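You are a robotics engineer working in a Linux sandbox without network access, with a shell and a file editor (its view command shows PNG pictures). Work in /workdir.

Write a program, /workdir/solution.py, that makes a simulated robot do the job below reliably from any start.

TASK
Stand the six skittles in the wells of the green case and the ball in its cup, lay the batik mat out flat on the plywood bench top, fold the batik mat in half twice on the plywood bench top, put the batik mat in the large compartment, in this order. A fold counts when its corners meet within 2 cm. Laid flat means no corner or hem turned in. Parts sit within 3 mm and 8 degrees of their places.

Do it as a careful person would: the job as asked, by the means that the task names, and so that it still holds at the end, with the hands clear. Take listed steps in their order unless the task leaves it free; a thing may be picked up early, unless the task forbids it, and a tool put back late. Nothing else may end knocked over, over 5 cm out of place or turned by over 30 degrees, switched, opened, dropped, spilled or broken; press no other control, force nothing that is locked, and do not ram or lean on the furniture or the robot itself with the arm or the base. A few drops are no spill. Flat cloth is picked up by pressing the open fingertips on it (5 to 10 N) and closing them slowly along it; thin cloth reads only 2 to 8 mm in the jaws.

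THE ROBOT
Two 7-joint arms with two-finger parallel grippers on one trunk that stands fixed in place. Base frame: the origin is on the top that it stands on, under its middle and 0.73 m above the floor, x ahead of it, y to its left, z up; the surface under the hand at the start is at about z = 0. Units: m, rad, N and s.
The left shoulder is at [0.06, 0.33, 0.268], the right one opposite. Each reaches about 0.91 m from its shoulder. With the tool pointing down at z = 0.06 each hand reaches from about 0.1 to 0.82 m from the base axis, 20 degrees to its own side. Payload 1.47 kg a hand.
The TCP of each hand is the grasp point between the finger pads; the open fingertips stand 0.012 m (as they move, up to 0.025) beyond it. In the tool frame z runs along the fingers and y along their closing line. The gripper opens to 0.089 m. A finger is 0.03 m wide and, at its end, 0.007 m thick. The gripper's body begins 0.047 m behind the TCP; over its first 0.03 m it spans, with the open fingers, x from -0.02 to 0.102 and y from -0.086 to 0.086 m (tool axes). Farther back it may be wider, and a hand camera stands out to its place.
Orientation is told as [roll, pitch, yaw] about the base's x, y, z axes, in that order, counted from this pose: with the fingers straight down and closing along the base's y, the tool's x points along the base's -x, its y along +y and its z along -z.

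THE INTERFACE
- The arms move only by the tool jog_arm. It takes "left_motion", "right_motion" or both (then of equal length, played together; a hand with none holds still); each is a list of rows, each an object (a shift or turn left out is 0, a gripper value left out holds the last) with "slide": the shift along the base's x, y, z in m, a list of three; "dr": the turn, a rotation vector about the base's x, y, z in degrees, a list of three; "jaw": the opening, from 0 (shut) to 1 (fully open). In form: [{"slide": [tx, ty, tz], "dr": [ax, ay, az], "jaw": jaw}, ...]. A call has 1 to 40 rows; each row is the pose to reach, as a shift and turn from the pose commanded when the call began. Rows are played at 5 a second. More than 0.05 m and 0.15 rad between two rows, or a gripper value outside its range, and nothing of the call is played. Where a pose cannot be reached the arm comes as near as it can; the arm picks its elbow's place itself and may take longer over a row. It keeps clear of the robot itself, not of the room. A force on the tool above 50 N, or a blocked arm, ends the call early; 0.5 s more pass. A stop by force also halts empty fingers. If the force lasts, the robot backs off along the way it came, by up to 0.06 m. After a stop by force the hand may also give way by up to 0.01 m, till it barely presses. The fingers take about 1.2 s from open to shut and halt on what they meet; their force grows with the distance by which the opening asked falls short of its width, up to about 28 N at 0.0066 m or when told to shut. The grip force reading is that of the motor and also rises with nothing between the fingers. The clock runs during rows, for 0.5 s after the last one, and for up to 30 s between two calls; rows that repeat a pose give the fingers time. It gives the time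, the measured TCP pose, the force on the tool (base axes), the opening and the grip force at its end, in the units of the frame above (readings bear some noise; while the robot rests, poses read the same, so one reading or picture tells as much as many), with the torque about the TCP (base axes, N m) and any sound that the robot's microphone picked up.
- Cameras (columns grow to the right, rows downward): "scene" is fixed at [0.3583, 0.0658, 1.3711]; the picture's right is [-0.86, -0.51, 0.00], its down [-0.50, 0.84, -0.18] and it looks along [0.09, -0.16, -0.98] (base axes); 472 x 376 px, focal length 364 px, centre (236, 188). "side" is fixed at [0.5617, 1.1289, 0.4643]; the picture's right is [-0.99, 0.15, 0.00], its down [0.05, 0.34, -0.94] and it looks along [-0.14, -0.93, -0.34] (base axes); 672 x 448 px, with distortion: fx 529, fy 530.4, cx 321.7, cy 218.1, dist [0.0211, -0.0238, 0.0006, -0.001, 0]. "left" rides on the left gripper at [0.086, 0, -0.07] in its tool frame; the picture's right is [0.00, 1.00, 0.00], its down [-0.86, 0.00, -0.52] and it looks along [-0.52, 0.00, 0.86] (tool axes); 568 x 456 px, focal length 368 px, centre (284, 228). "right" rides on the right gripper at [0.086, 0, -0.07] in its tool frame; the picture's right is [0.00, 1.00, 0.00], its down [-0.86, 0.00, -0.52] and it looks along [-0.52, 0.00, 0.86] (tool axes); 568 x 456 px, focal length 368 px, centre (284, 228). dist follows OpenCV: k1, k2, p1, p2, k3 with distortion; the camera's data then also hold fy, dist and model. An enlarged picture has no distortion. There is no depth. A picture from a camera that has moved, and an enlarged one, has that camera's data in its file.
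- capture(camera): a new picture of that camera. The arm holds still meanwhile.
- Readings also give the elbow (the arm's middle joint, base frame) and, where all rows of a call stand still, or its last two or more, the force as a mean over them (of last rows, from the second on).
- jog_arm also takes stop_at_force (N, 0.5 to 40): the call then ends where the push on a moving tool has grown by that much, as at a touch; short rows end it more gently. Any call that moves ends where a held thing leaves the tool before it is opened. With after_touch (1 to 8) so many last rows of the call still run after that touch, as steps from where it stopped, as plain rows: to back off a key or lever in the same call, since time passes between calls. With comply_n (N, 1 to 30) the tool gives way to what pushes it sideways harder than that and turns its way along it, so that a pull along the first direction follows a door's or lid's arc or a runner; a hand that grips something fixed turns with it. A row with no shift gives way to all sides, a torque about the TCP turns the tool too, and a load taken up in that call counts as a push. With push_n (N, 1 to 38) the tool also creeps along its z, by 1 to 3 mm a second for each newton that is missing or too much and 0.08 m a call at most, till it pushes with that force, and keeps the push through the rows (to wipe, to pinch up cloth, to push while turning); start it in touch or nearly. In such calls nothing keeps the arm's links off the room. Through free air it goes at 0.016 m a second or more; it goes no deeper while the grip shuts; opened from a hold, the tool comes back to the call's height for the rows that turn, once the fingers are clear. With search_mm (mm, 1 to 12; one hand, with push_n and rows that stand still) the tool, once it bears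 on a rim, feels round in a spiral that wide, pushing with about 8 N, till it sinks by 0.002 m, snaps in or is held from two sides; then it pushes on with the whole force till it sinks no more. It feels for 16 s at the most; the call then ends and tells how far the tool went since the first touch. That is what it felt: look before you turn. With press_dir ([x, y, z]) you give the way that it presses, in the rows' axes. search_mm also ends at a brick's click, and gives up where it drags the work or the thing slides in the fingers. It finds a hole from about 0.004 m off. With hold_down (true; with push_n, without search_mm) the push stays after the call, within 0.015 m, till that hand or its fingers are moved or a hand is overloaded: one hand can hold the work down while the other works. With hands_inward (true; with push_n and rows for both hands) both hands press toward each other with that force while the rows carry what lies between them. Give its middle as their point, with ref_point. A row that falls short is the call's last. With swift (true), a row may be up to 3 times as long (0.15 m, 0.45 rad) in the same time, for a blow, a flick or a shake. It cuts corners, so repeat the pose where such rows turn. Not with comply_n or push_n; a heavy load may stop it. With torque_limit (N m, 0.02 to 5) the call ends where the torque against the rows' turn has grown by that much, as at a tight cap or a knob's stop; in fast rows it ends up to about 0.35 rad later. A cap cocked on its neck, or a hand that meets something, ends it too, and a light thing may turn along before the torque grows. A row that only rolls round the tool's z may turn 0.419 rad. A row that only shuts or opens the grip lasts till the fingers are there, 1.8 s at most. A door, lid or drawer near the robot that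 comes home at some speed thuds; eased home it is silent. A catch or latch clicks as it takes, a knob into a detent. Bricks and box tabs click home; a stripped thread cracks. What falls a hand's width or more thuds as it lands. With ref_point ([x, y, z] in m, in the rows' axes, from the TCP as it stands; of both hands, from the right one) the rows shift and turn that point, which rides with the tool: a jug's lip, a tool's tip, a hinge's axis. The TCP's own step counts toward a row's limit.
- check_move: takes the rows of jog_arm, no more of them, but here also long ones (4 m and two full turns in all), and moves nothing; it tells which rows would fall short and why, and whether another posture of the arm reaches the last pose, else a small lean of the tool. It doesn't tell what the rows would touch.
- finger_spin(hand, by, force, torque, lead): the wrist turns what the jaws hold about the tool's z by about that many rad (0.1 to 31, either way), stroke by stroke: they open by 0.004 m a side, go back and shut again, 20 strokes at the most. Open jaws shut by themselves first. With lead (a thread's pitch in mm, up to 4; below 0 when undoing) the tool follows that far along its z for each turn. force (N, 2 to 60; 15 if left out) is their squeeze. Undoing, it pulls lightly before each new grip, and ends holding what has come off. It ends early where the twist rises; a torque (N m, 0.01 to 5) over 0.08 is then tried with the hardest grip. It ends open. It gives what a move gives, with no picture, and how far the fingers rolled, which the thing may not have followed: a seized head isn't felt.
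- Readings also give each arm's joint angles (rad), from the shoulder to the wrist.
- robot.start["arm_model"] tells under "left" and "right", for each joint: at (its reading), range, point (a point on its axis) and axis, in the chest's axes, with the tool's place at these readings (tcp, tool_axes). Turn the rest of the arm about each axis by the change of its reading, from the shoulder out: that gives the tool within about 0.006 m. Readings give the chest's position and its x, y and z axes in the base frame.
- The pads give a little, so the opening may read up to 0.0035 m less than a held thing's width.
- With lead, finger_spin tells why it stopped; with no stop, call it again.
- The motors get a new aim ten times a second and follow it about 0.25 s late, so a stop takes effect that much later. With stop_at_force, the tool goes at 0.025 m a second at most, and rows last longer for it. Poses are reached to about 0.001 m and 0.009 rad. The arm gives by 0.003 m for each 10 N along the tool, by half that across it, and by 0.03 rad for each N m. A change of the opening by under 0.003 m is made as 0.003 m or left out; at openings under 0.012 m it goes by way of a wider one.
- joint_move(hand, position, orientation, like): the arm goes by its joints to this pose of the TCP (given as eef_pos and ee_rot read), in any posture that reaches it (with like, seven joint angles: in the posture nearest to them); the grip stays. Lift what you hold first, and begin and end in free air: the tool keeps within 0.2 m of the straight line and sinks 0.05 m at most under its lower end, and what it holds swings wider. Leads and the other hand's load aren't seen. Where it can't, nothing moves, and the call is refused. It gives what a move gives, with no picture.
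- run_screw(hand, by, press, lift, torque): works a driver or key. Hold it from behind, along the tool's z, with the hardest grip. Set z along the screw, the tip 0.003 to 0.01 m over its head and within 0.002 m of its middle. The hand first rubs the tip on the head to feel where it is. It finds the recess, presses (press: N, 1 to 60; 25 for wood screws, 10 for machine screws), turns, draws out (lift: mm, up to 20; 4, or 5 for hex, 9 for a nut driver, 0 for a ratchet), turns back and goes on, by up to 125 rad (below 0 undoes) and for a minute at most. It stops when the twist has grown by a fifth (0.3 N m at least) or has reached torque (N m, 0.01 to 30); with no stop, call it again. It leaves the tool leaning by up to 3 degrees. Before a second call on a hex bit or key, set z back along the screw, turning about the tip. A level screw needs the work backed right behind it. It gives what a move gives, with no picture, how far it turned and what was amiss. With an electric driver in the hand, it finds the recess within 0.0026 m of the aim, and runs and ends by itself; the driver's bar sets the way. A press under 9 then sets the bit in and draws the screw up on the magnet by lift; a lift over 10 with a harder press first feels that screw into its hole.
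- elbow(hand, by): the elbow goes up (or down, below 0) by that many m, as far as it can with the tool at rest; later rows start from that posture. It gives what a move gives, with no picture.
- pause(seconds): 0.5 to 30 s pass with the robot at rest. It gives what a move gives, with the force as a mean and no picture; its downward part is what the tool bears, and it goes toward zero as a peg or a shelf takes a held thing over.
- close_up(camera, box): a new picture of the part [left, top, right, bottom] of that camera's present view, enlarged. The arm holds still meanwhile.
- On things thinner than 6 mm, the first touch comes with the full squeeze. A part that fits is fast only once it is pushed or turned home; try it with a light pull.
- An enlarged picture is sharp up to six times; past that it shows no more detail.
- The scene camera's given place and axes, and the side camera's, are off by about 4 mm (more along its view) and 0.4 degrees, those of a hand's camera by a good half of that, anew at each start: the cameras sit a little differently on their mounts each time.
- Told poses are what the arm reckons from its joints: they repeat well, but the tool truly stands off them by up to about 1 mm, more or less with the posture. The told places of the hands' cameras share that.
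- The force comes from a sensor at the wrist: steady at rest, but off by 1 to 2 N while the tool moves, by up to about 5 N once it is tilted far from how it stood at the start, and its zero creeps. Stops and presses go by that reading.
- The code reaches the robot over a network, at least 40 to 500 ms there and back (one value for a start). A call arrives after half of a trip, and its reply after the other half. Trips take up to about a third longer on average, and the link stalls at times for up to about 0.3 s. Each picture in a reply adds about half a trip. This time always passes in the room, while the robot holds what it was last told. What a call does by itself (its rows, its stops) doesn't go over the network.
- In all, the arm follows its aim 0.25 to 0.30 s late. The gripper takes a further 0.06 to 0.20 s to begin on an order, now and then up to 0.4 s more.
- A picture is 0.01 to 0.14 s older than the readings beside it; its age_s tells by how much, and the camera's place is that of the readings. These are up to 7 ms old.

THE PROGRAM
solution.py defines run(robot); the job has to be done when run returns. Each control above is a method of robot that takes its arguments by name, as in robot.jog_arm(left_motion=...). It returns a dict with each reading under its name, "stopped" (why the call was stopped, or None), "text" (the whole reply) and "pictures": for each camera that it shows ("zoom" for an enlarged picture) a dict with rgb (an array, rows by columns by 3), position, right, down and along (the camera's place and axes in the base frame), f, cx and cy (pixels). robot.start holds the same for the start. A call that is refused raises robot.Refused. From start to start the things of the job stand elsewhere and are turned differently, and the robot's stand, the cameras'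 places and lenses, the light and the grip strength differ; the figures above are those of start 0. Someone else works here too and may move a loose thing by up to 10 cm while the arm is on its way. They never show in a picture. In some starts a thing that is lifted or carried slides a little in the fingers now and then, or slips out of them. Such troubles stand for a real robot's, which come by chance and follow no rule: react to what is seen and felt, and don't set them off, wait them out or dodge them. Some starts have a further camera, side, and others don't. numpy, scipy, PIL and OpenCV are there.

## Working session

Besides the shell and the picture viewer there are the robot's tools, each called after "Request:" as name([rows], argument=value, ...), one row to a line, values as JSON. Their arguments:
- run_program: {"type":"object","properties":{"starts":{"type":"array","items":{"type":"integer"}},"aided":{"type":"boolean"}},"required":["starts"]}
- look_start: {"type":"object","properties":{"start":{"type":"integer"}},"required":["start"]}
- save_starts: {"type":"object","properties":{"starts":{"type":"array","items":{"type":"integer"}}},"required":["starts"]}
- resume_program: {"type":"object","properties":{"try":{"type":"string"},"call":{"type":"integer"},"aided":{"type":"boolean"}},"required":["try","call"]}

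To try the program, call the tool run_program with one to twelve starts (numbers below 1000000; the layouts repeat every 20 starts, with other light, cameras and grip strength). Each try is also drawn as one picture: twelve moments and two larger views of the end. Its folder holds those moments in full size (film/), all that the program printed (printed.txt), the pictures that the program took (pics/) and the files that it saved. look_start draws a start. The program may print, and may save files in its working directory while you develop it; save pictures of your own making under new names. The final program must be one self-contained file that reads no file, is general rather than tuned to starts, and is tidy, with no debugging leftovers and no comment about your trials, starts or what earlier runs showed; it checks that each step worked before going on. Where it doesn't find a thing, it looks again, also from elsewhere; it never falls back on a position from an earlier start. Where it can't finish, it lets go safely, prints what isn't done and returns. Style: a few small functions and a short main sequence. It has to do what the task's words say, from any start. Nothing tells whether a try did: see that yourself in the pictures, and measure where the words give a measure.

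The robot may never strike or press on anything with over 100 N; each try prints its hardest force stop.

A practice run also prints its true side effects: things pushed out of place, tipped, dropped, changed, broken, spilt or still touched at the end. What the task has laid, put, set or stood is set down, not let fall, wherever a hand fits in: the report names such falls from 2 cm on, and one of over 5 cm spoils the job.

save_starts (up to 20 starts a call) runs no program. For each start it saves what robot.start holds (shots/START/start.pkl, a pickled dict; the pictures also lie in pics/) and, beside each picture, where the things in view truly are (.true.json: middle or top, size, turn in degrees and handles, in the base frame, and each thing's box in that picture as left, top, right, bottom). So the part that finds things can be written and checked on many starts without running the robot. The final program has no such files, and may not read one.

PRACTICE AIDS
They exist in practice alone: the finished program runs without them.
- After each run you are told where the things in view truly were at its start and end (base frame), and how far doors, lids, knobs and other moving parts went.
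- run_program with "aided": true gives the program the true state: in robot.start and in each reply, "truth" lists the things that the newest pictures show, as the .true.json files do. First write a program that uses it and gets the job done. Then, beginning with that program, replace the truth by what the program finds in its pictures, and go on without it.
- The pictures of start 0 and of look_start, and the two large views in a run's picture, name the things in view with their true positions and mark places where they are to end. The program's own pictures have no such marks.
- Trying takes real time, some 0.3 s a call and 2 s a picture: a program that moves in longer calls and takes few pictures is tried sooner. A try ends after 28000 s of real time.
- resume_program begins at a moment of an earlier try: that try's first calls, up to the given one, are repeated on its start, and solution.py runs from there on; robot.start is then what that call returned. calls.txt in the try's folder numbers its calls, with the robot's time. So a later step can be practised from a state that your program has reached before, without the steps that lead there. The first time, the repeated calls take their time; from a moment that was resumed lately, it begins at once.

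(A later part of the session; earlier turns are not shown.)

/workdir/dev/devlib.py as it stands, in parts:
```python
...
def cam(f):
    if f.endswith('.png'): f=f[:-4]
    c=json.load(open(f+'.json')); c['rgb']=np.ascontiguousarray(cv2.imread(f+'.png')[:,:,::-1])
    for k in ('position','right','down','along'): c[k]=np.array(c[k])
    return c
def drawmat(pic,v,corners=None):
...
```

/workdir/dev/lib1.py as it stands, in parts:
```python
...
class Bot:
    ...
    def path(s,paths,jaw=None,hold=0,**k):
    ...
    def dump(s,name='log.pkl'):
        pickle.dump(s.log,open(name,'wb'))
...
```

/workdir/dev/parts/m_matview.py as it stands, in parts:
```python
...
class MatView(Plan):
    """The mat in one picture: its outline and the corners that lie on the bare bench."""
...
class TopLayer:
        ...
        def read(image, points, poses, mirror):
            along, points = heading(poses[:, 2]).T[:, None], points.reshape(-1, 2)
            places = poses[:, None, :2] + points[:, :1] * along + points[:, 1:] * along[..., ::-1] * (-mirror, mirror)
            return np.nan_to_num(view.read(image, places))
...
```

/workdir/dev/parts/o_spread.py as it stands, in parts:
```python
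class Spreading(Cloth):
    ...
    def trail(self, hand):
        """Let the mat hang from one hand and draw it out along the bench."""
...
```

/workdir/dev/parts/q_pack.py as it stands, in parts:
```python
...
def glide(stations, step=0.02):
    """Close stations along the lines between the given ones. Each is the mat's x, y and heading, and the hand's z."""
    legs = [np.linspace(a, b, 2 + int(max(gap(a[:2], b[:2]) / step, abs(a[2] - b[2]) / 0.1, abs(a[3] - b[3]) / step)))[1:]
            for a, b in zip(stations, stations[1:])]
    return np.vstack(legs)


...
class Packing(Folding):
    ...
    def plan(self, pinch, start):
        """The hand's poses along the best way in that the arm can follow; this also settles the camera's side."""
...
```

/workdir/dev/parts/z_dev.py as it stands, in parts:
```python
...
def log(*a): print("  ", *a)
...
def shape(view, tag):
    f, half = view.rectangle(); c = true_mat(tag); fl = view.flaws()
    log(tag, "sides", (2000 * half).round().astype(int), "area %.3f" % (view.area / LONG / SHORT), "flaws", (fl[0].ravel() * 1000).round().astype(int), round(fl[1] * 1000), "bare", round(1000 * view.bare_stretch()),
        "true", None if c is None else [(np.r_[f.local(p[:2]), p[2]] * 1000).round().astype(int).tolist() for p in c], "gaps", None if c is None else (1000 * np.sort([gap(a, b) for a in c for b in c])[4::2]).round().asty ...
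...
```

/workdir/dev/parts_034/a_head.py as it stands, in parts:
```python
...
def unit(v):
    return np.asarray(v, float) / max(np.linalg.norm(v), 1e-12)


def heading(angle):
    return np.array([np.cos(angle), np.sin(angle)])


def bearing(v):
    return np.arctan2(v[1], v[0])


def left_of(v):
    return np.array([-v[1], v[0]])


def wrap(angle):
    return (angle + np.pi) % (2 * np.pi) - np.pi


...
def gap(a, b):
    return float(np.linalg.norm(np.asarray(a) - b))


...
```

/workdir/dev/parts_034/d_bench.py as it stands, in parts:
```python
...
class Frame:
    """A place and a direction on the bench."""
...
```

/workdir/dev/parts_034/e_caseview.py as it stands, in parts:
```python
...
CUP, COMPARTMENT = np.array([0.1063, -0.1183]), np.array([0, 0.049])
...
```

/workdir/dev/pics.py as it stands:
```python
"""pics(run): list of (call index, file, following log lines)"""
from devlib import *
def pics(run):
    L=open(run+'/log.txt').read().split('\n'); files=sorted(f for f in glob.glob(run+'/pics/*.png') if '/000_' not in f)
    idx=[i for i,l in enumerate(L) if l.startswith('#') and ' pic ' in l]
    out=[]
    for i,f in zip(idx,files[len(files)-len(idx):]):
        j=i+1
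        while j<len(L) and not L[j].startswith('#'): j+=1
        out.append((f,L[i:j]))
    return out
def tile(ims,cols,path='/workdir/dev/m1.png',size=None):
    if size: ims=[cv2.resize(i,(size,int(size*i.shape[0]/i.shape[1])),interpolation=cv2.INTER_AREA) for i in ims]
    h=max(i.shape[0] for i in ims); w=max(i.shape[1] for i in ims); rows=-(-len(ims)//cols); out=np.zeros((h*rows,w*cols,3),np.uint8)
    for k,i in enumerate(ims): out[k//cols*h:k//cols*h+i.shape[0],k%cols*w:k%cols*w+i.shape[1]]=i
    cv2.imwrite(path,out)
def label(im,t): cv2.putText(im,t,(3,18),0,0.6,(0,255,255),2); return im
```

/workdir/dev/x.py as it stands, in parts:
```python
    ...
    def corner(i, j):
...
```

```bash
cd /workdir; cat dev/t7.py; for s in 100 101 102 103 104 105 106 107 108 109 110 111; do echo "== $s: $(awk '/step0/{exit} /^   (tail|span|take)/{printf "%s %s; ", $1, ($1=="span")? substr($2,1,5) : ($1=="tail")? substr($NF,1,5) : $2 " " $(NF-1) " " substr($NF,1,1)}' runs/069_start$s/log.txt)"; done
```

```text
from pics import *
ims=[]
for n in map(int,sys.argv[2:]):
    run=f'/workdir/runs/{sys.argv[1]}_start{n}'
    P=pics(run); k0=[k for k,(f,l) in enumerate(P) if any('site' in x for x in l)][0]; c=0
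    for f,l in P[k0:]:
        t=' '.join(l)
        if 'take' in t or 'area' in t:
            ims.append(label(cv2.imread(f),f"{n} {l[0].split()[0]} {'L' if 'take left' in t else 'R' if 'take right' in t else ''}")); c+=1
            if c==12: break
    ims+=[np.zeros_like(ims[0])]*(12-c)
tile(ims,6,size=330)
== 100: take right 0.0 F; tail 0.362; take left 0.78 T; take left 0.91 T; span 0.401; 
== 101: take right 1.0 T; tail 0.427; take left 0.09 T; span 0.451; take right 1.0 T; span 0.381; 
== 102: take left 0.02 T; tail 0.401; take right 1.0 T; span 0.461; take right 1.0 T; span 0.344; tail 0.400; take left 1.0 T; span 0.479; take left 1.0 T; span 0.384; 
== 103: take left 0.03 T; tail 0.352; take right 1.0 T; span 0.431; take left 1.0 T; span 0.374; 
== 104: take right 0.41 F; tail 0.338; take left 0.0 T; tail 0.424; take right 1.0 T; span 0.478; take left 1.0 T; span 0.381; 
== 105: take left 1.0 T; tail 0.283; take right 0.0 F; tail 0.294; take left 0.03 T; tail 0.426; take right 1.0 T; span 0.477; take left 1.0 T; span 0.388; 
== 106: take left 0.0 T; tail 0.376; take right 1.0 T; span 0.434; take left 1.0 T; span 0.370; 
== 107: take left 0.04 T; tail 0.415; take right 0.0 F; span 0.452; take right 1.0 T; span 0.348; 
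== 108: take left 0.0 F; tail 0.370; take right 1.0 T; take right 1.0 T; take right 1.0 T; span 0.378; 
== 109: take left 0.94 T; tail 0.447; take right 1.0 T; span 0.480; take right 1.0 T; span 0.387; 
== 110: take left 0.08 T; tail 0.346; take right 0.0 T; tail 0.384; take left 0.13 T; span 0.426; take left 1.0 T; span 0.369; 
== 111: take left 0.07 T; tail 0.403; take right 1.0 T; span 0.447; take right 1.0 T; span 0.388; 
```

```bash
cd /workdir; cat > dev/t32.py <<'E'
import sys; sys.path.insert(0,'/workdir/dev')
from pics import *
ims=[]
for s in sys.argv[2:]:
    P=pics(f'/workdir/runs/{sys.argv[1]}_start{s}')
    k=[i for i,(f,l) in enumerate(P) if any(x.startswith('   spread') for x in l)][0]
    sel=[(f,l) for f,l in P[:k+1] if any(x.startswith(('   take','    area')) for x in l)][-4:]
    for f,l in sel: ims.append(label(cv2.imread(f),f'{s} '+f.split('_')[-1]))
tile(ims,8,size=250)
E
python3 dev/t32.py 069 100 101 102 104 108 109 110 111; for s in 100 101 104 108 109 110 111; do echo $s; awk '/   spread/{exit} {a[NR]=$0} END{for(i=NR;i>0;i--) if(a[i]~/span/){print substr(a[i+1],1,130); for(j=i;j<=NR;j++) if(a[j]~/MAT laid/) print substr(a[j],1,130); break}}' runs/069_start$s/log.txt; done
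```

```text
100
   MAT  [[0.352, 0.131, 0.275], [0.519, -0.129, 0.075], [0.507, -0.236, 0.262], [0.39, 0.115, 0.19]] open 0.23 top 0.292 {}
   MAT laid [[0.468, 0.18, 0.034], [0.52, -0.136, 0.003], [0.618, -0.184, 0.023], [0.45, 0.151, 0.001]] open 0.5 top 0.052 {}
101
   MAT  [[0.325, 0.072, 0.288], [0.472, -0.281, 0.275], [0.454, -0.249, 0.03], [0.236, 0.05, 0.107]] open 0.17 top 0.299 {}
   MAT laid [[0.44, 0.119, 0.047], [0.582, -0.225, 0.034], [0.345, -0.306, 0.001], [0.25, 0.093, 0.006]] open 0.8 top 0.059 {}
104
   MAT  [[0.329, 0.084, 0.277], [0.489, -0.264, 0.282], [0.446, -0.051, 0.165], [0.273, 0.046, 0.056]] open 0.21 top 0.288 {}
   MAT laid [[0.444, 0.131, 0.035], [0.6, -0.208, 0.042], [0.468, -0.037, 0.001], [0.242, 0.051, 0.02]] open 0.44 top 0.046 {}
108
   MAT  [[0.521, -0.236, 0.296], [0.346, 0.099, 0.288], [0.37, 0.125, 0.279], [0.525, -0.139, 0.034]] open 0.25 top 0.296 {}
   MAT laid [[0.627, -0.17, 0.057], [0.457, 0.158, 0.047], [0.484, 0.174, 0.035], [0.425, -0.19, 0.004]] open 0.41 top 0.057 {}
109
   MAT  [[0.462, -0.121, 0.207], [0.473, -0.251, 0.02], [0.493, -0.254, 0.288], [0.312, 0.088, 0.276]] open 0.18 top 0.288 {}
   MAT laid [[0.501, -0.104, 0.001], [0.359, -0.311, 0.001], [0.603, -0.197, 0.049], [0.427, 0.136, 0.034]] open 0.48 top 0.049 {}
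110
   MAT  [[0.371, -0.306, 0.11], [0.29, -0.001, 0.031], [0.303, 0.047, 0.276], [0.473, -0.303, 0.251]] open 0.16 top 0.297 {}
   MAT laid [[0.444, -0.364, 0.002], [0.237, -0.048, 0.032], [0.417, 0.094, 0.034], [0.581, -0.249, 0.016]] open 0.79 top 0.06 {}
111
   MAT  [[0.44, -0.221, 0.032], [0.323, 0.003, 0.19], [0.378, 0.118, 0.248], [0.493, -0.254, 0.274]] open 0.24 top 0.291 {}
   MAT laid [[0.356, -0.267, 0.002], [0.344, 0.084, 0.023], [0.5, 0.162, 0.018], [0.604, -0.197, 0.035]] open 0.69 top 0.051 {}
```

View /workdir/dev/m1.png

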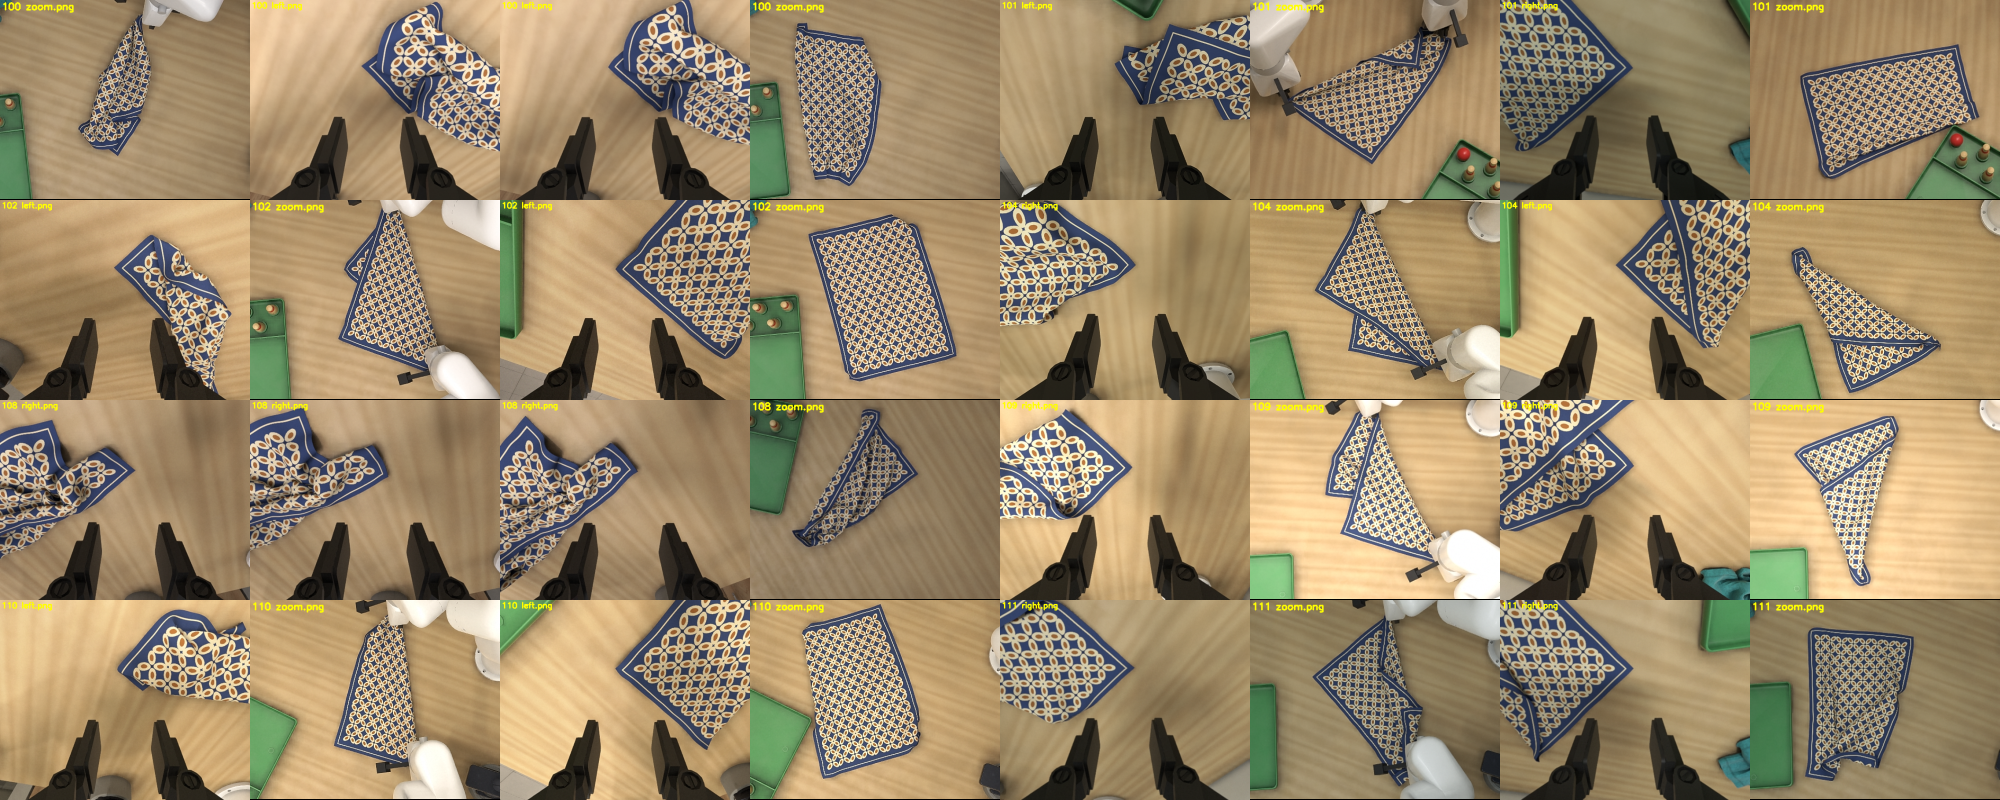

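```bash
cd /workdir; cat > dev/t33.py <<'E'
import sys; sys.path.insert(0,'/workdir/dev')
from pics import *
ims=[]
for s in sys.argv[2:]:
    P=pics(f'/workdir/runs/{sys.argv[1]}_start{s}')
    k=[i for i,(f,l) in enumerate(P) if any(x.startswith('   step3') for x in l)]
    if k: ims.append(label(cv2.imread(P[k[0]][0]),f'{s}'))
tile(ims,4,size=480)
E
python3 dev/t33.py 069 101 105 107 109 111 110 106 104 100 102 108; for s in 101 105 107 109 111 110 106; do grep -m1 "   plan" runs/069_start$s/log.txt; done; awk '/step2/{p=1} p{print} /step3/{exit}' runs/069_start111/log.txt | grep -v "^   top" | cut -c1-160 | sed -n '8,32p'
```

```text
   plan -1 0.49 [ 0.561 -0.144  0.854  0.04 ] [-65.442  48.91   58.91 ] 20 17
   plan 1 2.65 [ 0.667 -0.153  1.014  0.04 ] [-60.891  58.087 118.087] 35 27
   plan -1 0.52 [ 0.457  0.182 -0.259  0.04 ] [-65.444 -14.836 -14.836] 9 16
   plan -1 0.49 [0.449 0.123 0.066 0.04 ] [-64.933   3.768   3.768] 12 16
   plan 1 1.01 [ 0.574 -0.162  1.252  0.04 ] [-65.238  71.749 111.749] 24 21
   plan -1 0.47 [ 0.396  0.093 -0.134  0.04 ] [-65.909  -7.652  -7.652] 11 16
   plan -1 1.3 [ 0.571 -0.187  1.272  0.04 ] [-59.925  72.881 122.881] 24 21
   skittle [-0.071 -0.082] 0.96
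   skittle [-0.035 -0.123] 0.83
   skittle [-0.001 -0.082] 0.96
   skittle [ 0.034 -0.123] 0.83
   skittle [ 0.069 -0.081] 0.98
   survey [0.716 0.14 ] 111.74947139182295 0.88291997 [[-0.1057, -0.1231], [-0.0706, -0.0819], [-0.0354, -0.1234], [-0.0006, -0.0817], [0.0344, -0.1228], [0.069
   CASE [0.716, 0.14, 0.012] 112.0
   <<run_path>.StackPinch object at 0x7f23681d8050>
   plan 1 1.01 [ 0.574 -0.162  1.252  0.04 ] [-65.238  71.749 111.749] 24 21
#309 t556.7 joint L [ 0.425 -0.058  0.191] r[ 0  0 25] F[-0.1, -0.2, 0.1] o40.0 c0.20 s0.0
#310 t558.4 jog_a L [ 0.424 -0.059  0.17 ] r[ 0  0 25] F[0.2, -0.2, -0.1] o40.0 c0.20 s0.0
#311 pic {'camera': 'left'}
   take left [ 0.431 -0.07 ] -> [ 0.433 -0.07 ] 115 0.0 False
#312 t560.3 jog_a L [ 0.428 -0.058  0.058] r[ 0  0 25] F[-0.1, -0.2, 0.0] o44.9 c0.21 s0.0
#313 t562.1 jog_a L [ 0.429 -0.06   0.03 ] r[ 4  0 25] F[0.1, 0.0, -0.2] o44.9 c0.21 s0.0
#314 t563.9 jog_a L [ 0.429 -0.06   0.025] r[ 3  0 25] F[-1.8, 0.7, 8.2] o45.5 c0.21 s0.0
#315 t567.2 jog_a L [ 0.421 -0.044  0.028] r[ 3  0 24] F[-0.7, -1.4, 7.4] o5.9 c0.21 s0.0
#316 t568.6 jog_a L [ 0.42  -0.042  0.042] r[ 1  0 25] F[-0.2, -0.3, -0.4] o4.0 c0.21 s0.0
#317 t574.2 jog_a L [ 0.597 -0.094  0.04 ] r[  0   0 161] F[0.0, -0.2, 0.0] o3.3 c0.18 s-0.3
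   MAT staged [[0.429, -0.07, 0.011], [0.42, -0.089, 0.001], [0.414, -0.087, 0.002], [0.418, -0.085, 0.013]] open 0.22 top 0.054 {}
#318 pic {'camera': 'scene', 'box': [24, 174, 202, 316]}
   unmoved [ 0.004 -0.039]
#319 t579.5 jog_a L [0.641 0.196 0.046] r[   0    0 -158] F[0.0, -0.4, 0.3] o3.3 c0.25 s-0.4
   None
#320 t581.6 jog_a L [0.641 0.196 0.045] r[   0    0 -158] F[0.1, -0.1, 0.1] o33.2 c0.25 s-0.4
```

View /workdir/dev/m1.png

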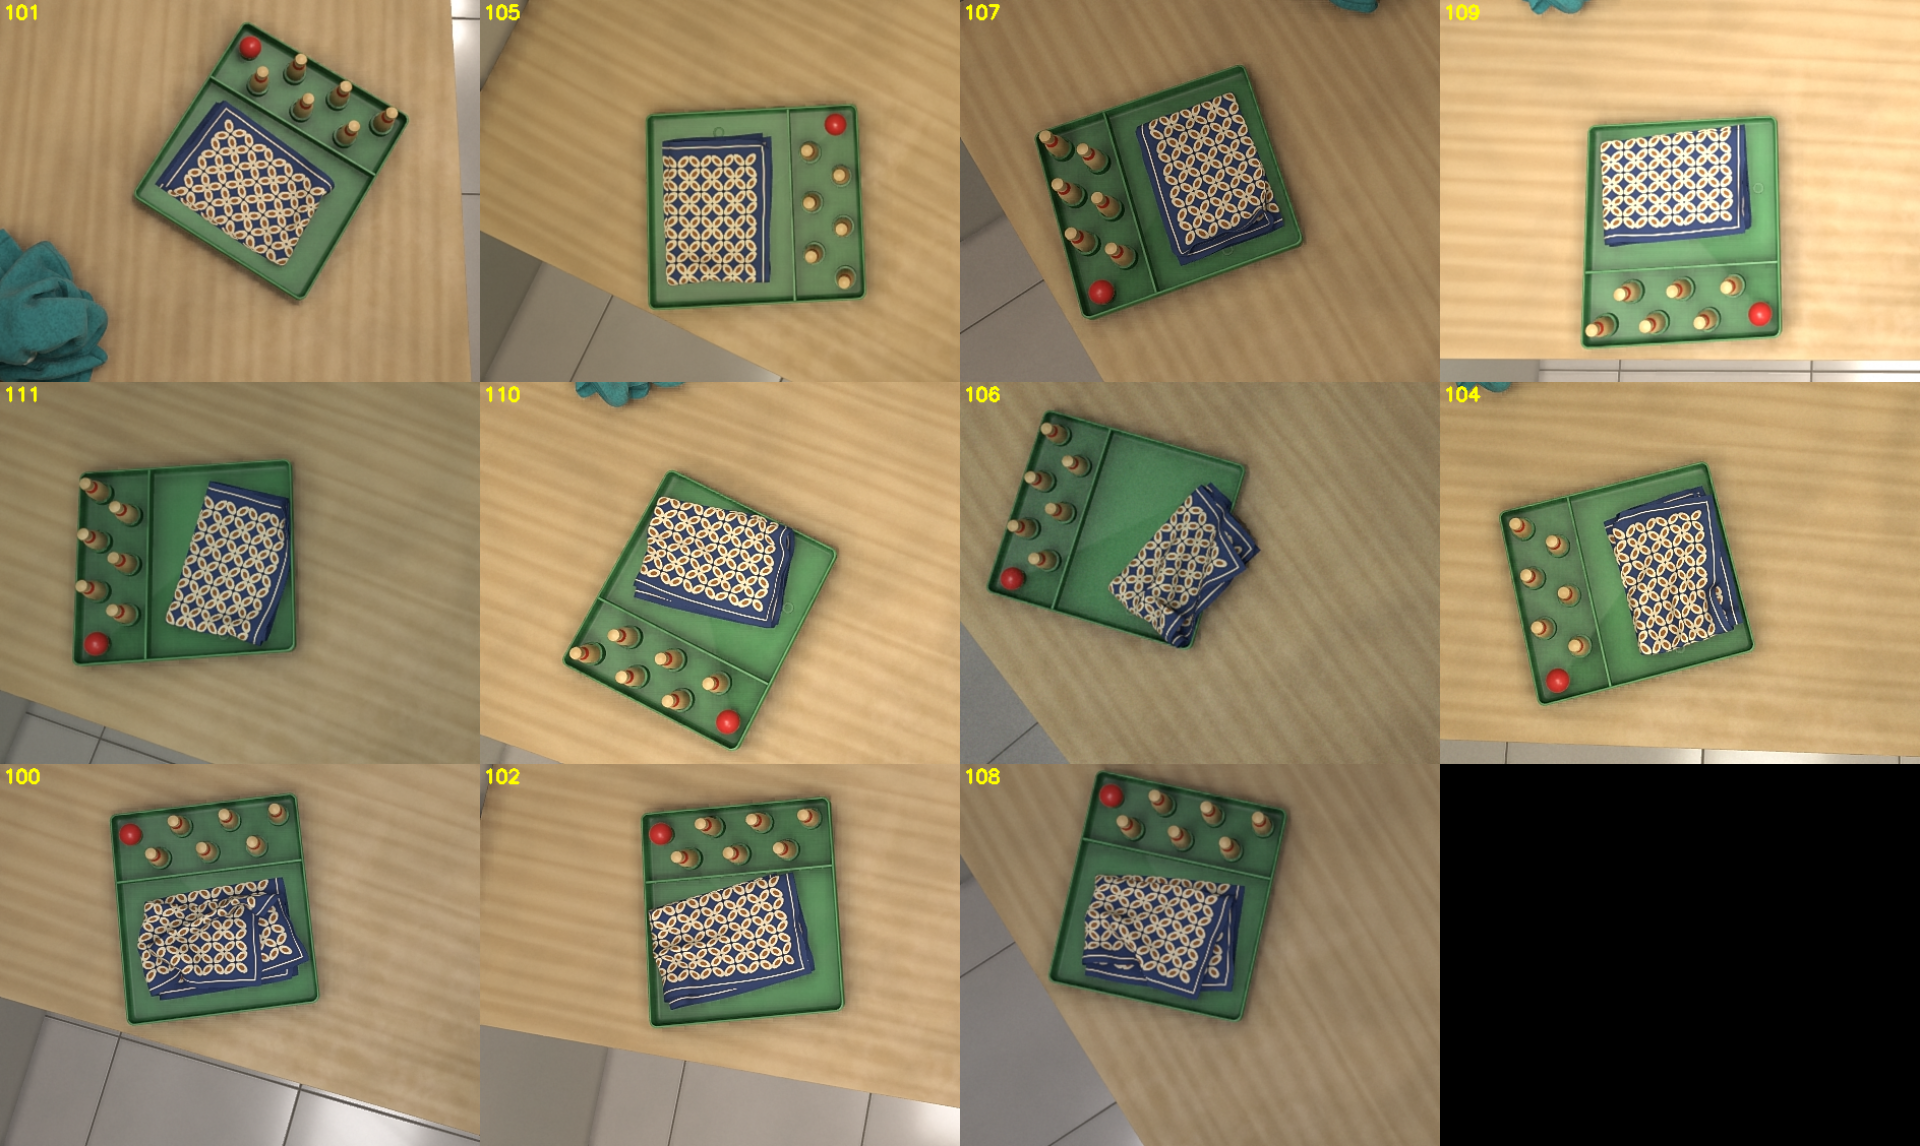

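```bash
cd /workdir; ls runs | grep -E "^03[3-5]" | tr '\n' ' '; cat > dev/t34.py <<'E'
import re,sys,numpy as np,ast,glob
for run in sorted(glob.glob('runs/034_*')+glob.glob('runs/069_*')):
    L=open(run+'/log.txt').read().split('\n'); plan=None
    for i,l in enumerate(L):
        if l.startswith('   plan'): plan=[float(x) for x in re.findall(r'-?\d+\.?\d*',l)]
        if l.startswith('   MAT staged'):
            c=np.array(ast.literal_eval(re.search(r'\[\[.*\]\]',l)[0]))[:,:2].mean(0)
            h=np.array([float(x) for x in re.search(r'L \[(.*?)\]',L[i-1])[1].split()])[:2]
            th=np.degrees(np.arctan2(*(h-c)[::-1]))+21.8; h0=h
            j=[k for k in range(i,len(L)) if L[k].startswith(('   step3','   packed'))]
            hs=[k for k in range(i,j[0] if j else i) if re.search(r'jog_a L',L[k])]
            if not hs: continue
            rel=[k for k in hs if float(re.search(r'\] o([\d.]+)',L[k])[1])>20][0]
            h=np.array([float(x) for x in re.search(r'L \[(.*?)\]',L[rel])[1].split()])[:2]
            m=[k for k in range(rel,len(L)) if L[k].startswith('   MAT')][0]
            C=np.array(ast.literal_eval(re.search(r'\[\[.*\]\]',L[m])[0])); c=C[:,:2].mean(0)
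            te=np.degrees(np.arctan2(*(h-c)[::-1]))+21.8
            print(run[5:],'plan',np.round(plan[6:9]),'staged %.0f'%th,h0,'end %.0f'%te,'z',C[:,2].max(),'d %.3f'%np.linalg.norm(h-c)); break
E
python3 dev/t34.py; cat dev/parts/f_kit.py | sed -n '1,110p'
```

```text
033_start30 034_start32 034_start33 034_start34 034_start35 034_start36 034_start37 034_start38 034_start39 034_start40 034_start41 034_start43 034_start45 035_start30 034_start33 plan [-55.  85. 135.] staged -7 [ 0.604 -0.107] end 122 z 0.039 d 0.181
034_start35 plan [-65.   3.   3.] staged 15 [0.548 0.171] end 3 z 0.025 d 0.159
034_start36 plan [-65.  58.  58.] staged 17 [0.608 0.035] end 60 z 0.017 d 0.196
034_start37 plan [-65.   4.   4.] staged 19 [0.546 0.179] end 8 z 0.017 d 0.186
034_start39 plan [-65. -24. -14.] staged -10 [0.454 0.137] end -15 z 0.02 d 0.165
034_start40 plan [-65.  23.  23.] staged 10 [0.564 0.131] end 26 z 0.016 d 0.188
034_start41 plan [-66.  49.  59.] staged 7 [ 0.599 -0.085] end 64 z 0.011 d 0.191
034_start43 plan [-65.  78.  98.] staged 11 [ 0.651 -0.042] end 95 z 0.021 d 0.175
034_start45 plan [-66.  58. 118.] staged -3 [ 0.702 -0.094] end 115 z 0.012 d 0.171
069_start100 plan [-63.  23.  23.] staged 10 [0.584 0.141] end 28 z 0.014 d 0.210
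069_start101 plan [-65.  49.  59.] staged 20 [ 0.61 -0.09] end 56 z 0.019 d 0.195
069_start102 plan [-68.  15.  15.] staged 31 [0.567 0.149] end 23 z 0.014 d 0.194
069_start104 plan [-65.  76. 106.] staged 21 [ 0.638 -0.045] end 105 z 0.019 d 0.200
069_start105 plan [-61.  58. 118.] staged 29 [ 0.704 -0.093] end 117 z 0.024 d 0.179
069_start106 plan [-60.  73. 123.] staged -3 [ 0.597 -0.099] end 91 z 0.007 d 0.193
069_start107 plan [-65. -15. -15.] staged 9 [0.526 0.163] end -11 z 0.012 d 0.188
069_start108 plan [-57.  45.  45.] staged 17 [0.591 0.067] end 49 z 0.013 d 0.213
069_start109 plan [-65.   4.   4.] staged 12 [0.521 0.128] end 8 z 0.019 d 0.177
069_start110 plan [-66.  -8.  -8.] staged 6 [0.488 0.081] end 5 z 0.018 d 0.204
069_start111 plan [-65.  72. 112.] staged 18 [ 0.597 -0.094] end 98 z 0.05 d 0.176


# ---------------------------------------------------------------- the skittles and the ball

HAND_CAMERA, CAMERA_VIEW = np.array([0.086, 0, -0.07]), np.array([-0.517, 0, 0.856])


def hand_clearance(pose, width, points):
    """How far points stay from the fingers, the gripper's body and its camera."""
    local = (points - pose[0]) @ pose[1]
    local[:, 1] = abs(local[:, 1])
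    boxes = np.array([[(-0.015, width / 2, -1), (0.015, width / 2 + 0.007, FINGERTIP)],
                      [(-0.013, width / 2, -1), (0.013, width / 2 + 0.017, FINGERTIP - 0.012)],
                      [(-0.013, 0, -1), (0.013, 0.062, -0.022)],
                      [(-0.022, 0, -1), (0.022, 0.06, -0.046)],
                      [(-0.04, 0, -1), (0.04, 0.06, -0.075)],
                      [(0.065, 0, -1), (0.102, 0.03, -0.046)]])
    boxes[2:, 0, 1] = -1
    return np.maximum(boxes[:, None, 0] - local, local - boxes[:, None, 1]).max(2).min()


def distance_to_path(point, a, b):
    return gap(point, a + np.clip((point - a) @ (b - a) / max((b - a) @ (b - a), 1e-9), 0, 1) * (b - a))


class Kit:
    """Standing the skittles in their wells and the ball in its cup, with the left hand."""

    def __init__(self, rig):
        self.rig, self.arm = rig, rig.arms["left"]
        self.case, self.skittles, self.ball = None, [], None
        self.calibrated, self.load, self.in_hand = False, None, None

    def survey(self):
        """Find the case, and the parts in its frame, with the scene camera."""
        rig = self.rig
        rig.park(*HANDS)
        for _ in range(3):
            rough = CaseView(rig.picture("scene")).rough_case()
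            view = rough and CaseView(rig.close_up(rough.origin, 0.22))
            rough = view and view.rough_case()
            case = rough and view.fit_case([rough.moved((0, 0, k * RIGHT_ANGLE)) for k in range(4)])
            if case:
                skittles, ball = view.find_skittles(case), view.find_ball()
                self.case, self.skittles = case, [case.local(foot) for foot in skittles]
                self.ball = None if ball is None else case.local(ball)
                log("survey", case.origin, np.degrees(bearing(case.ahead)), view.quality, np.round(self.skittles, 4).tolist(), self.ball)
                true_parts(self)
                return
        raise Trouble("the case is not to be seen")

    def unmoved(self):
        """Whether the scene camera still sees the case where it was."""
        case = CaseView(self.rig.close_up(self.case.origin, 0.22)).fit_case([self.case], 0)
        log("unmoved", case and (case.origin - self.case.origin) * 1000)
        return case is not None and gap(case.origin, self.case.origin) < 0.01

    def look(self):
        """A picture from the hand, which also tells where exactly the case stands."""
        view = CaseView(self.rig.picture("left"))
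        case = view.fit_case([self.case], 0 if self.calibrated else 4)
        log("look", view.quality, case and ((case.origin - self.case.origin) * 1000, np.degrees(wrap(bearing(case.ahead) - bearing(self.case.ahead)))))
        if case is None:
            raise Trouble("the case is no longer where it was")
        self.case = case
        return view

    def calibrate(self):
        """Look at the wells from three sides, to learn how the hand's and the scene camera truly sit."""
        rig, rough, views = self.rig, self.case, []
        target = at(self.case(0, -0.06), RIM_Z)
        for side in (-1.6, 0.0, 1.6):
            axes = tool(self.arm.outward(target) + side, 0.25, self.arm.outward(target))
            for _ in range(3):
                place, axes = self.arm.leaning(target - axes @ (HAND_CAMERA + 0.24 * CAMERA_VIEW), axes)
            rig.travel({"left": (place, axes)})
            views.append(self.look())
        self.case, error = calibrate(views, self.case)
        rig.errors["left"] = rig.errors["left"] + error
        scene_axes = np.array([rig.scene[axis] for axis in ("right", "down", "along")])
        rig.errors["scene"] = scene_axes @ at(self.case.origin - rough.origin, 0)
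        self.calibrated = True
        log("calibrated", self.case.origin, np.degrees(bearing(self.case.ahead)), rig.errors["left"] * 1000, rig.errors["scene"] * 1000)

    def tops(self):
        """Points round the skittles as they stand in their wells."""
        return self.case.world(np.vstack([hoop(well, 0.012, z)[::6] for well in WELLS for z in (0.05, 0.08)]))

    def free_wells(self):
        return [well for well in WELLS if all(gap(well, skittle) > 0.009 for skittle in self.skittles)]

    def loose_skittles(self):
        return [skittle for skittle in self.skittles if all(gap(well, skittle) > 0.009 for well in WELLS)]

    def ball_in_cup(self):
        return self.ball is not None and gap(self.ball, CUP) < 0.008

    def route(self, foot, target):
        """The way for a part, in the case's frame, and the height its foot needs on it."""
        entry = np.array([target[0], DIVIDER + 0.02])
        others = [s for s in self.skittles + [self.ball] if s is not None and gap(s, foot) > 0.006]
        room = min((distance_to_path(s, *leg) for s in others for leg in ((foot, entry), (entry, target))), default=1)
        return ([entry, target], RIM_Z + 0.012) if room > 0.031 else ([target], 0.095)

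    def ball_grip(self, foot, skittles):
        """The tool's axes that leave most room round the ball at this foot, and that room."""
        floor = np.vstack([hoop(foot, radius, FLOOR_Z) for radius in np.arange(0.01, 0.045, 0.004)])
        walls = np.vstack([WALLS + at((x, y), z) for x in (-0.0015, 0.0015) for y in (-0.0015, 0.0015) for z in (0.001, -0.008)])
        things = self.case.world(np.vstack([floor, walls, *(SKITTLE.skin(0.003)[::5] + at(s, FLOOR_Z) for s in skittles)]))
        centre = at(self.case(*foot), FLOOR_Z + BALL_RADIUS + 0.005 * (gap(foot, CUP) < 0.005))
```

```bash
cd /workdir; grep -n "LEAD\|last = \|bend = \|rise = " dev/parts_034/q_pack.py | cut -c1-170 | head; grep -n "^COMPARTMENT\|^HALF\|^WELLS\|^CUP\|^RIM_Z\|^WALLS\|DIVIDER =" dev/parts/e_caseview.py; cat > dev/t35.py <<'E'
import re,sys,ast; sys.path.insert(0,'/workdir/dev')
from devlib import *
D=[]
for run in sorted(glob.glob('runs/034_*')+[f'runs/069_start{s}' for s in (101,105,107,109,111)]):
    L=open(run+'/log.txt').read().split('\n'); num=lambda l:[float(x) for x in re.findall(r'-?\d+\.?\d*(?:e-?\d+)?',l)]
    for i,l in enumerate(L):
        if l.startswith('   plan'): plan=num(l)
        if l.startswith('   site') and 'site0' not in globals().get('seen',{}).get(run,''): pass
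        if l.startswith('   survey'): v=num(l); case=Frame(v[:2],heading(np.radians(v[2])))
        if l.startswith('   MAT staged'):
            P=lambda l:np.array([float(x) for x in re.search(r'L \[(.*?)\]',l)[1].split()])[:2]
            c=np.array(ast.literal_eval(re.search(r'\[\[.*\]\]',l)[0]))[:,:2].mean(0); h0=P(L[i-1]); th=bearing(h0-c)+0.38
            k0=max(k for k in range(i) if re.search(r'jog_a L \[.* 0.04[1-9]\]',L[k]) and k<i-1); hs=P(L[k0])
            site=num([x for x in L[:i] if x.startswith('   site')][-3])[:2]
            hh=[k for k in range(i,len(L)) if re.search(r'jog_a L',L[k])]
            rel=[k for k in hh if float(re.search(r'\] o([\d.]+)',L[k])[1])>20][0]; h=P(L[rel])
            m=[k for k in range(rel,len(L)) if L[k].startswith('   MAT')][0]
            c=np.array(ast.literal_eval(re.search(r'\[\[.*\]\]',L[m])[0]))[:,:2].mean(0); te=bearing(h-c)+0.38
            a0,a1,a2=np.radians(plan[6:9]); goal=Frame(case(*COMPARTMENT),heading(a2))
            bend=min((goal(-b,s) for b in (0.12,0.07,0.02) for s in (-0.02,0,0.02)),key=lambda p:abs((p-h0)@left_of(heading(a1)))+0.001*gap(p,h0))
            H=lambda p,a:np.r_[p-0.072*heading(a),a,0]
            cands=[glide([H(hs,a0),*via,H(h0,a1)]) for via in ([],[np.r_[site,a1,0]])]
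            tr=min(cands,key=lambda t:abs(len(t)-plan[9])); en=glide([H(h0,a1),H(bend,a1),np.r_[goal(-0.04,0),a2,0],H(h,a2)])
            f=lambda t:np.c_[t[:,:2]+0.072*heading(t[:,2]).T,t[:,2]]
            D.append((run[5:],np.r_[hs,a0],f(tr),f(en),th,te,a2,len(tr)-plan[9],len(en)-plan[10])); break
pickle.dump(D,open('dev/trail.pkl','wb'))
def sim(x,p,th,path):
    for q in path:
        d=q[:2]-p[:2]; s=np.linalg.norm(d); tw=q[2]-th
        th+=(d@left_of(heading(th)))/x[0]+x[1]*s*np.clip(tw,-x[2],x[2]); tw=q[2]-th
        th+=tw-np.clip(tw,-x[3],x[3]); p=q
    return p,th
def resid(x):
    r=[]
    for n,p,tr,en,t1,t2,*_ in D:
        p,th=sim(x,p,p[2],tr); r.append(wrap(th-t1)); p,th=sim(x,p,th,en); r.append(2*wrap(th-t2))
    return np.array(r)
for x0 in ([0.135,4,1,1.5],[0.1,8,0.6,1.2]):
    s=optimize.least_squares(resid,x0,loss='soft_l1',f_scale=0.1); print(s.x); r=np.degrees(resid(s.x)).reshape(-1,2)/(1,2); print(r.round().T)
print([d[-2:] for d in D])
E
python3 dev/t35.py
```

```text
5:LEAD = 0.073                          # how far the hand that holds the folded mat is ahead of its middle
34:            last = [np.r_[goal(-0.04, 0), end, 0.07], np.r_[goal(0.012, 0), end, 0.05]]
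40:                bend = np.r_[goal(-back, side), angle, 0.085] - LEAD * forward
43:                rise = np.r_[stage[:3], 0.085] + 0.025 * forward
55:        reach = self.rig.arms["left"].radius(path[:, :2] + LEAD * heading(path[:, 2]).T)
60:        return [self.rig.arms["left"].leaning(at(np.r_[x, y] + LEAD * heading(angle), z), pinch.axes(-heading(angle)))
91:        transfer, entry = self.plan(pinch, np.r_[end.tip + (LEAD + 0.03) * end.inward, bearing(-end.inward), 0.04])
6:WELLS = np.array([(-0.105, -0.1224), (-0.07, -0.0804), (-0.035, -0.1224), (0, -0.0804), (0.035, -0.1224), (0.07, -0.0804)])
7:CUP, COMPARTMENT = np.array([0.1063, -0.1183]), np.array([0, 0.049])
8:HALF_CASE, HALF_COMPARTMENT, DIVIDER = np.array([0.1335, 0.1485]), np.array([0.13, 0.097]), -0.0517
22:WALLS = np.vstack([*map(rail, CORNERS, np.roll(CORNERS, 1, 0)), rail((-HALF_CASE[0], DIVIDER), (HALF_CASE[0], DIVIDER))])
[0.1408 5.1709 0.6922 1.2849]
[[ 18.   3. -20.   2.  11.   6. -12.   7.  10. -24. -22.  -1.   1. -20.]
 [  1.   2.  -1.  -1.   3.  -1.  -5.  -4.  -3.   2.  -5.  -1.  -2.  -4.]]
[0.1425 8.0011 0.4803 1.2338]
[[ 21.   1. -16.  -0.   8.   7.  -9.  10.  12. -21. -20.  -4.   0. -17.]
 [  5.   1.  -0.  -2.   2.  -1.  -5.  -2.  -2.   3.  -3.  -2.  -3.   0.]]
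[(0.0, -2.0), (0.0, -2.0), (0.0, -2.0), (0.0, -2.0), (0.0, -1.0), (0.0, -2.0), (0.0, -1.0), (0.0, -2.0), (0.0, -1.0), (0.0, -1.0), (-1.0, 0.0), (0.0, -1.0), (0.0, -1.0), (0.0, -1.0)]
```

```bash
cd /workdir; cat > dev/t36.py <<'E'
import re,sys,ast; sys.path.insert(0,'/workdir/dev')
from pics import *
for run in ('070_start30','071_start103','072_start105','073_start110'):
    T=open(f'runs/{run}/log.txt').read()
    tip,inw=(np.array(ast.literal_eval(x)) for x in re.findall(r'\[.*?\]',re.search(r'END .*',T)[0]))
    c=np.array(ast.literal_eval(re.search(r'MAT lifted (\[\[.*?\]\])',T)[1])); c=c[c[:,2]<0.02]
    lif=[float(x.split(',')[0]) for x in re.search(r'RES lifted (.*?) \|',T)[1].split()[:2]]
    st=[float(x.split(',')[0]) for x in re.search(r'RES strip (.*?) \|',T)[1].split()[:2]]
    endf=np.mean(lif)+1000*(tip-c[:,:2].mean(0))@-inw; bottom=np.mean(lif)-np.mean(st)
    cr=np.median([x for x in ast.literal_eval(re.search(r'RES crease c (.*)',T)[1])[0] if x>150])
    ir=[float(x.split(',')[0]) for x in re.search(r'RES ironed (.*?) \|',T)[1].split()]
    L=float(re.search(r'before sides \[\d+ (\d+)',T)[1])
    B=bottom-(endf-cr); over=np.mean(ir[2:])-np.mean(ir[:2])
    print(run,'endf %.1f bottom %.1f B %.1f long %.1f over %.1f -> c %.1f'%(endf,bottom,B,L/2,over,L/2-B-over/2))
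E
python3 dev/t36.py
cat > dev/t37.py <<'E'
import re,sys,ast; sys.path.insert(0,'/workdir/dev')
from pics import *
import builtins
for s in range(100,112):
    for f,l in pics(f'runs/069_start{s}'):
        if any(x.startswith('   step1') for x in l):
            c=np.array(ast.literal_eval(re.search(r'true (\[\[.*\]\])',[x for x in l if x.startswith('   step1')][0])[1]))
            tops=[x.strip() for x in l if x.startswith('   top')][:2]
            print(s,tops,'L',c[c[:,1]>0][:,1],'R',c[c[:,1]<0][:,1],re.search(r'flaws \[.*?\]',' '.join(l))[0])
E
python3 dev/t37.py
```

```text
070_start30 endf 128.6 bottom -6.5 B 54.9 long 203.5 over 22.0 -> c 137.6
071_start103 endf -1.0 bottom -3.0 B 192.0 long 206.5 over 23.0 -> c 3.0
072_start105 endf 2.2 bottom -2.5 B 192.3 long 207.5 over 15.0 -> c 7.7
073_start110 endf 2.3 bottom -1.5 B 196.2 long 208.5 over 12.5 -> c 6.0
100 ['top 0 [7. 1.]', 'top 0 [0. 1.]'] L [210 200] R [-205 -210] flaws [ 2  5  6 10]
100 ['top 0 [8. 1.]', 'top 0 [2. 1.]'] L [200 212] R [-210 -201] flaws [ 1  4  5 10]
101 ['top 0 [ 0. -1.]', 'top 0 [ 3. -0.]'] L [206 208] R [-206 -209] flaws [1 1 6 6]
102 ['top 0 [1. 2.]', 'top 0 [6. 2.]'] L [210 204] R [-200 -208] flaws [1 2 7 5]
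103 ['top 0 [8. 1.]', 'top 0 [1. 1.]'] L [196 211] R [-211 -208] flaws [3 3 8 9]
103 ['top 0 [10.  1.]', 'top 0 [0. 2.]'] L [210 196] R [-201 -211] flaws [ 4  3  9 12]
104 ['top 0 [1. 1.]', 'top 0 [5. 2.]'] L [209 202] R [-179 -211] flaws [7 2 7 3]
105 ['top 0 [7. 2.]', 'top 0 [0. 1.]'] L [203 214] R [-210 -203] flaws [1 4 3 7]
106 ['top 0 [3. 1.]', 'top 0 [2. 2.]'] L [211 204] R [-207 -200] flaws [ 1  1 10  5]
107 ['top 0 [0. 2.]', 'top 0 [5. 0.]'] L [206 204] R [-196 -197] flaws [1 4 9 8]
108 ['top 0 [1. 2.]', 'top 0 [5. 2.]'] L [195 212] R [-207 -198] flaws [1 2 7 5]
109 ['top 0 [3. 1.]', 'top 0 [2. 2.]'] L [205 210] R [-199 -208] flaws [1 2 8 5]
110 ['top 0 [1. 3.]', 'top 0 [5. 2.]'] L [207 211] R [-207 -200] flaws [0 2 8 7]
111 ['top 0 [1. 1.]', 'top 0 [3. 2.]'] L [204 209] R [-210 -207] flaws [1 2 6 2]
```

```bash
cd /workdir; cat > dev/t38.py <<'E'
import re,sys,ast; sys.path.insert(0,'/workdir/dev')
from pics import *
def bordered(self, corner, place):
    start = corner.tip + 0.022 * corner.inward
    lines = [np.linspace(start, place + b * left_of(unit(place - start)), 50)[15:42] for b in np.arange(-0.05, 0.051, 0.004)]
    return np.nan_to_num(self.read(self.blue, lines)).mean(1).max()
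ims=[]
for run in sorted(glob.glob('runs/069_*')):
    T=open(run+'/log.txt').read(); L=T.split('\n')
    for f,l in pics(run):
        i=L.index(l[0])
        if len(l)>1 and l[1].startswith('    area') and any(x.startswith('   span') and float(x.split()[1])>0.415 for x in L[i-9:i]) and len(ims)<18:
            H={}
            for x in L[:i]:
                for h,p in re.findall(r' ([LR]) \[(.*?)\]',x): H[h]=np.array([float(t) for t in p.split()])[:2]
            p=cam(f); mid=(H['L']+H['R'])/2+(0.06,0.03); v=MatView(p,mid,0.27)
            im=drawmat(p,v,[])
            for c in v.corners:
                h=max(H.values(),key=lambda q:gap(q,c.tip))
                if gap(h,c.tip)>0.31 and c.score>0.5:
                    q=(c.tip-v.origin)/v.cell; cv2.putText(im,'%.2f'%bordered(v,c,h),(int(q[0])-20,int(im.shape[0]-q[1])),0,1.1,(0,0,255),3)
            ims.append(label(im,run[-3:]))
tile(ims,6,size=330)
E
python3 dev/t38.py
```

```text
(no output)
```

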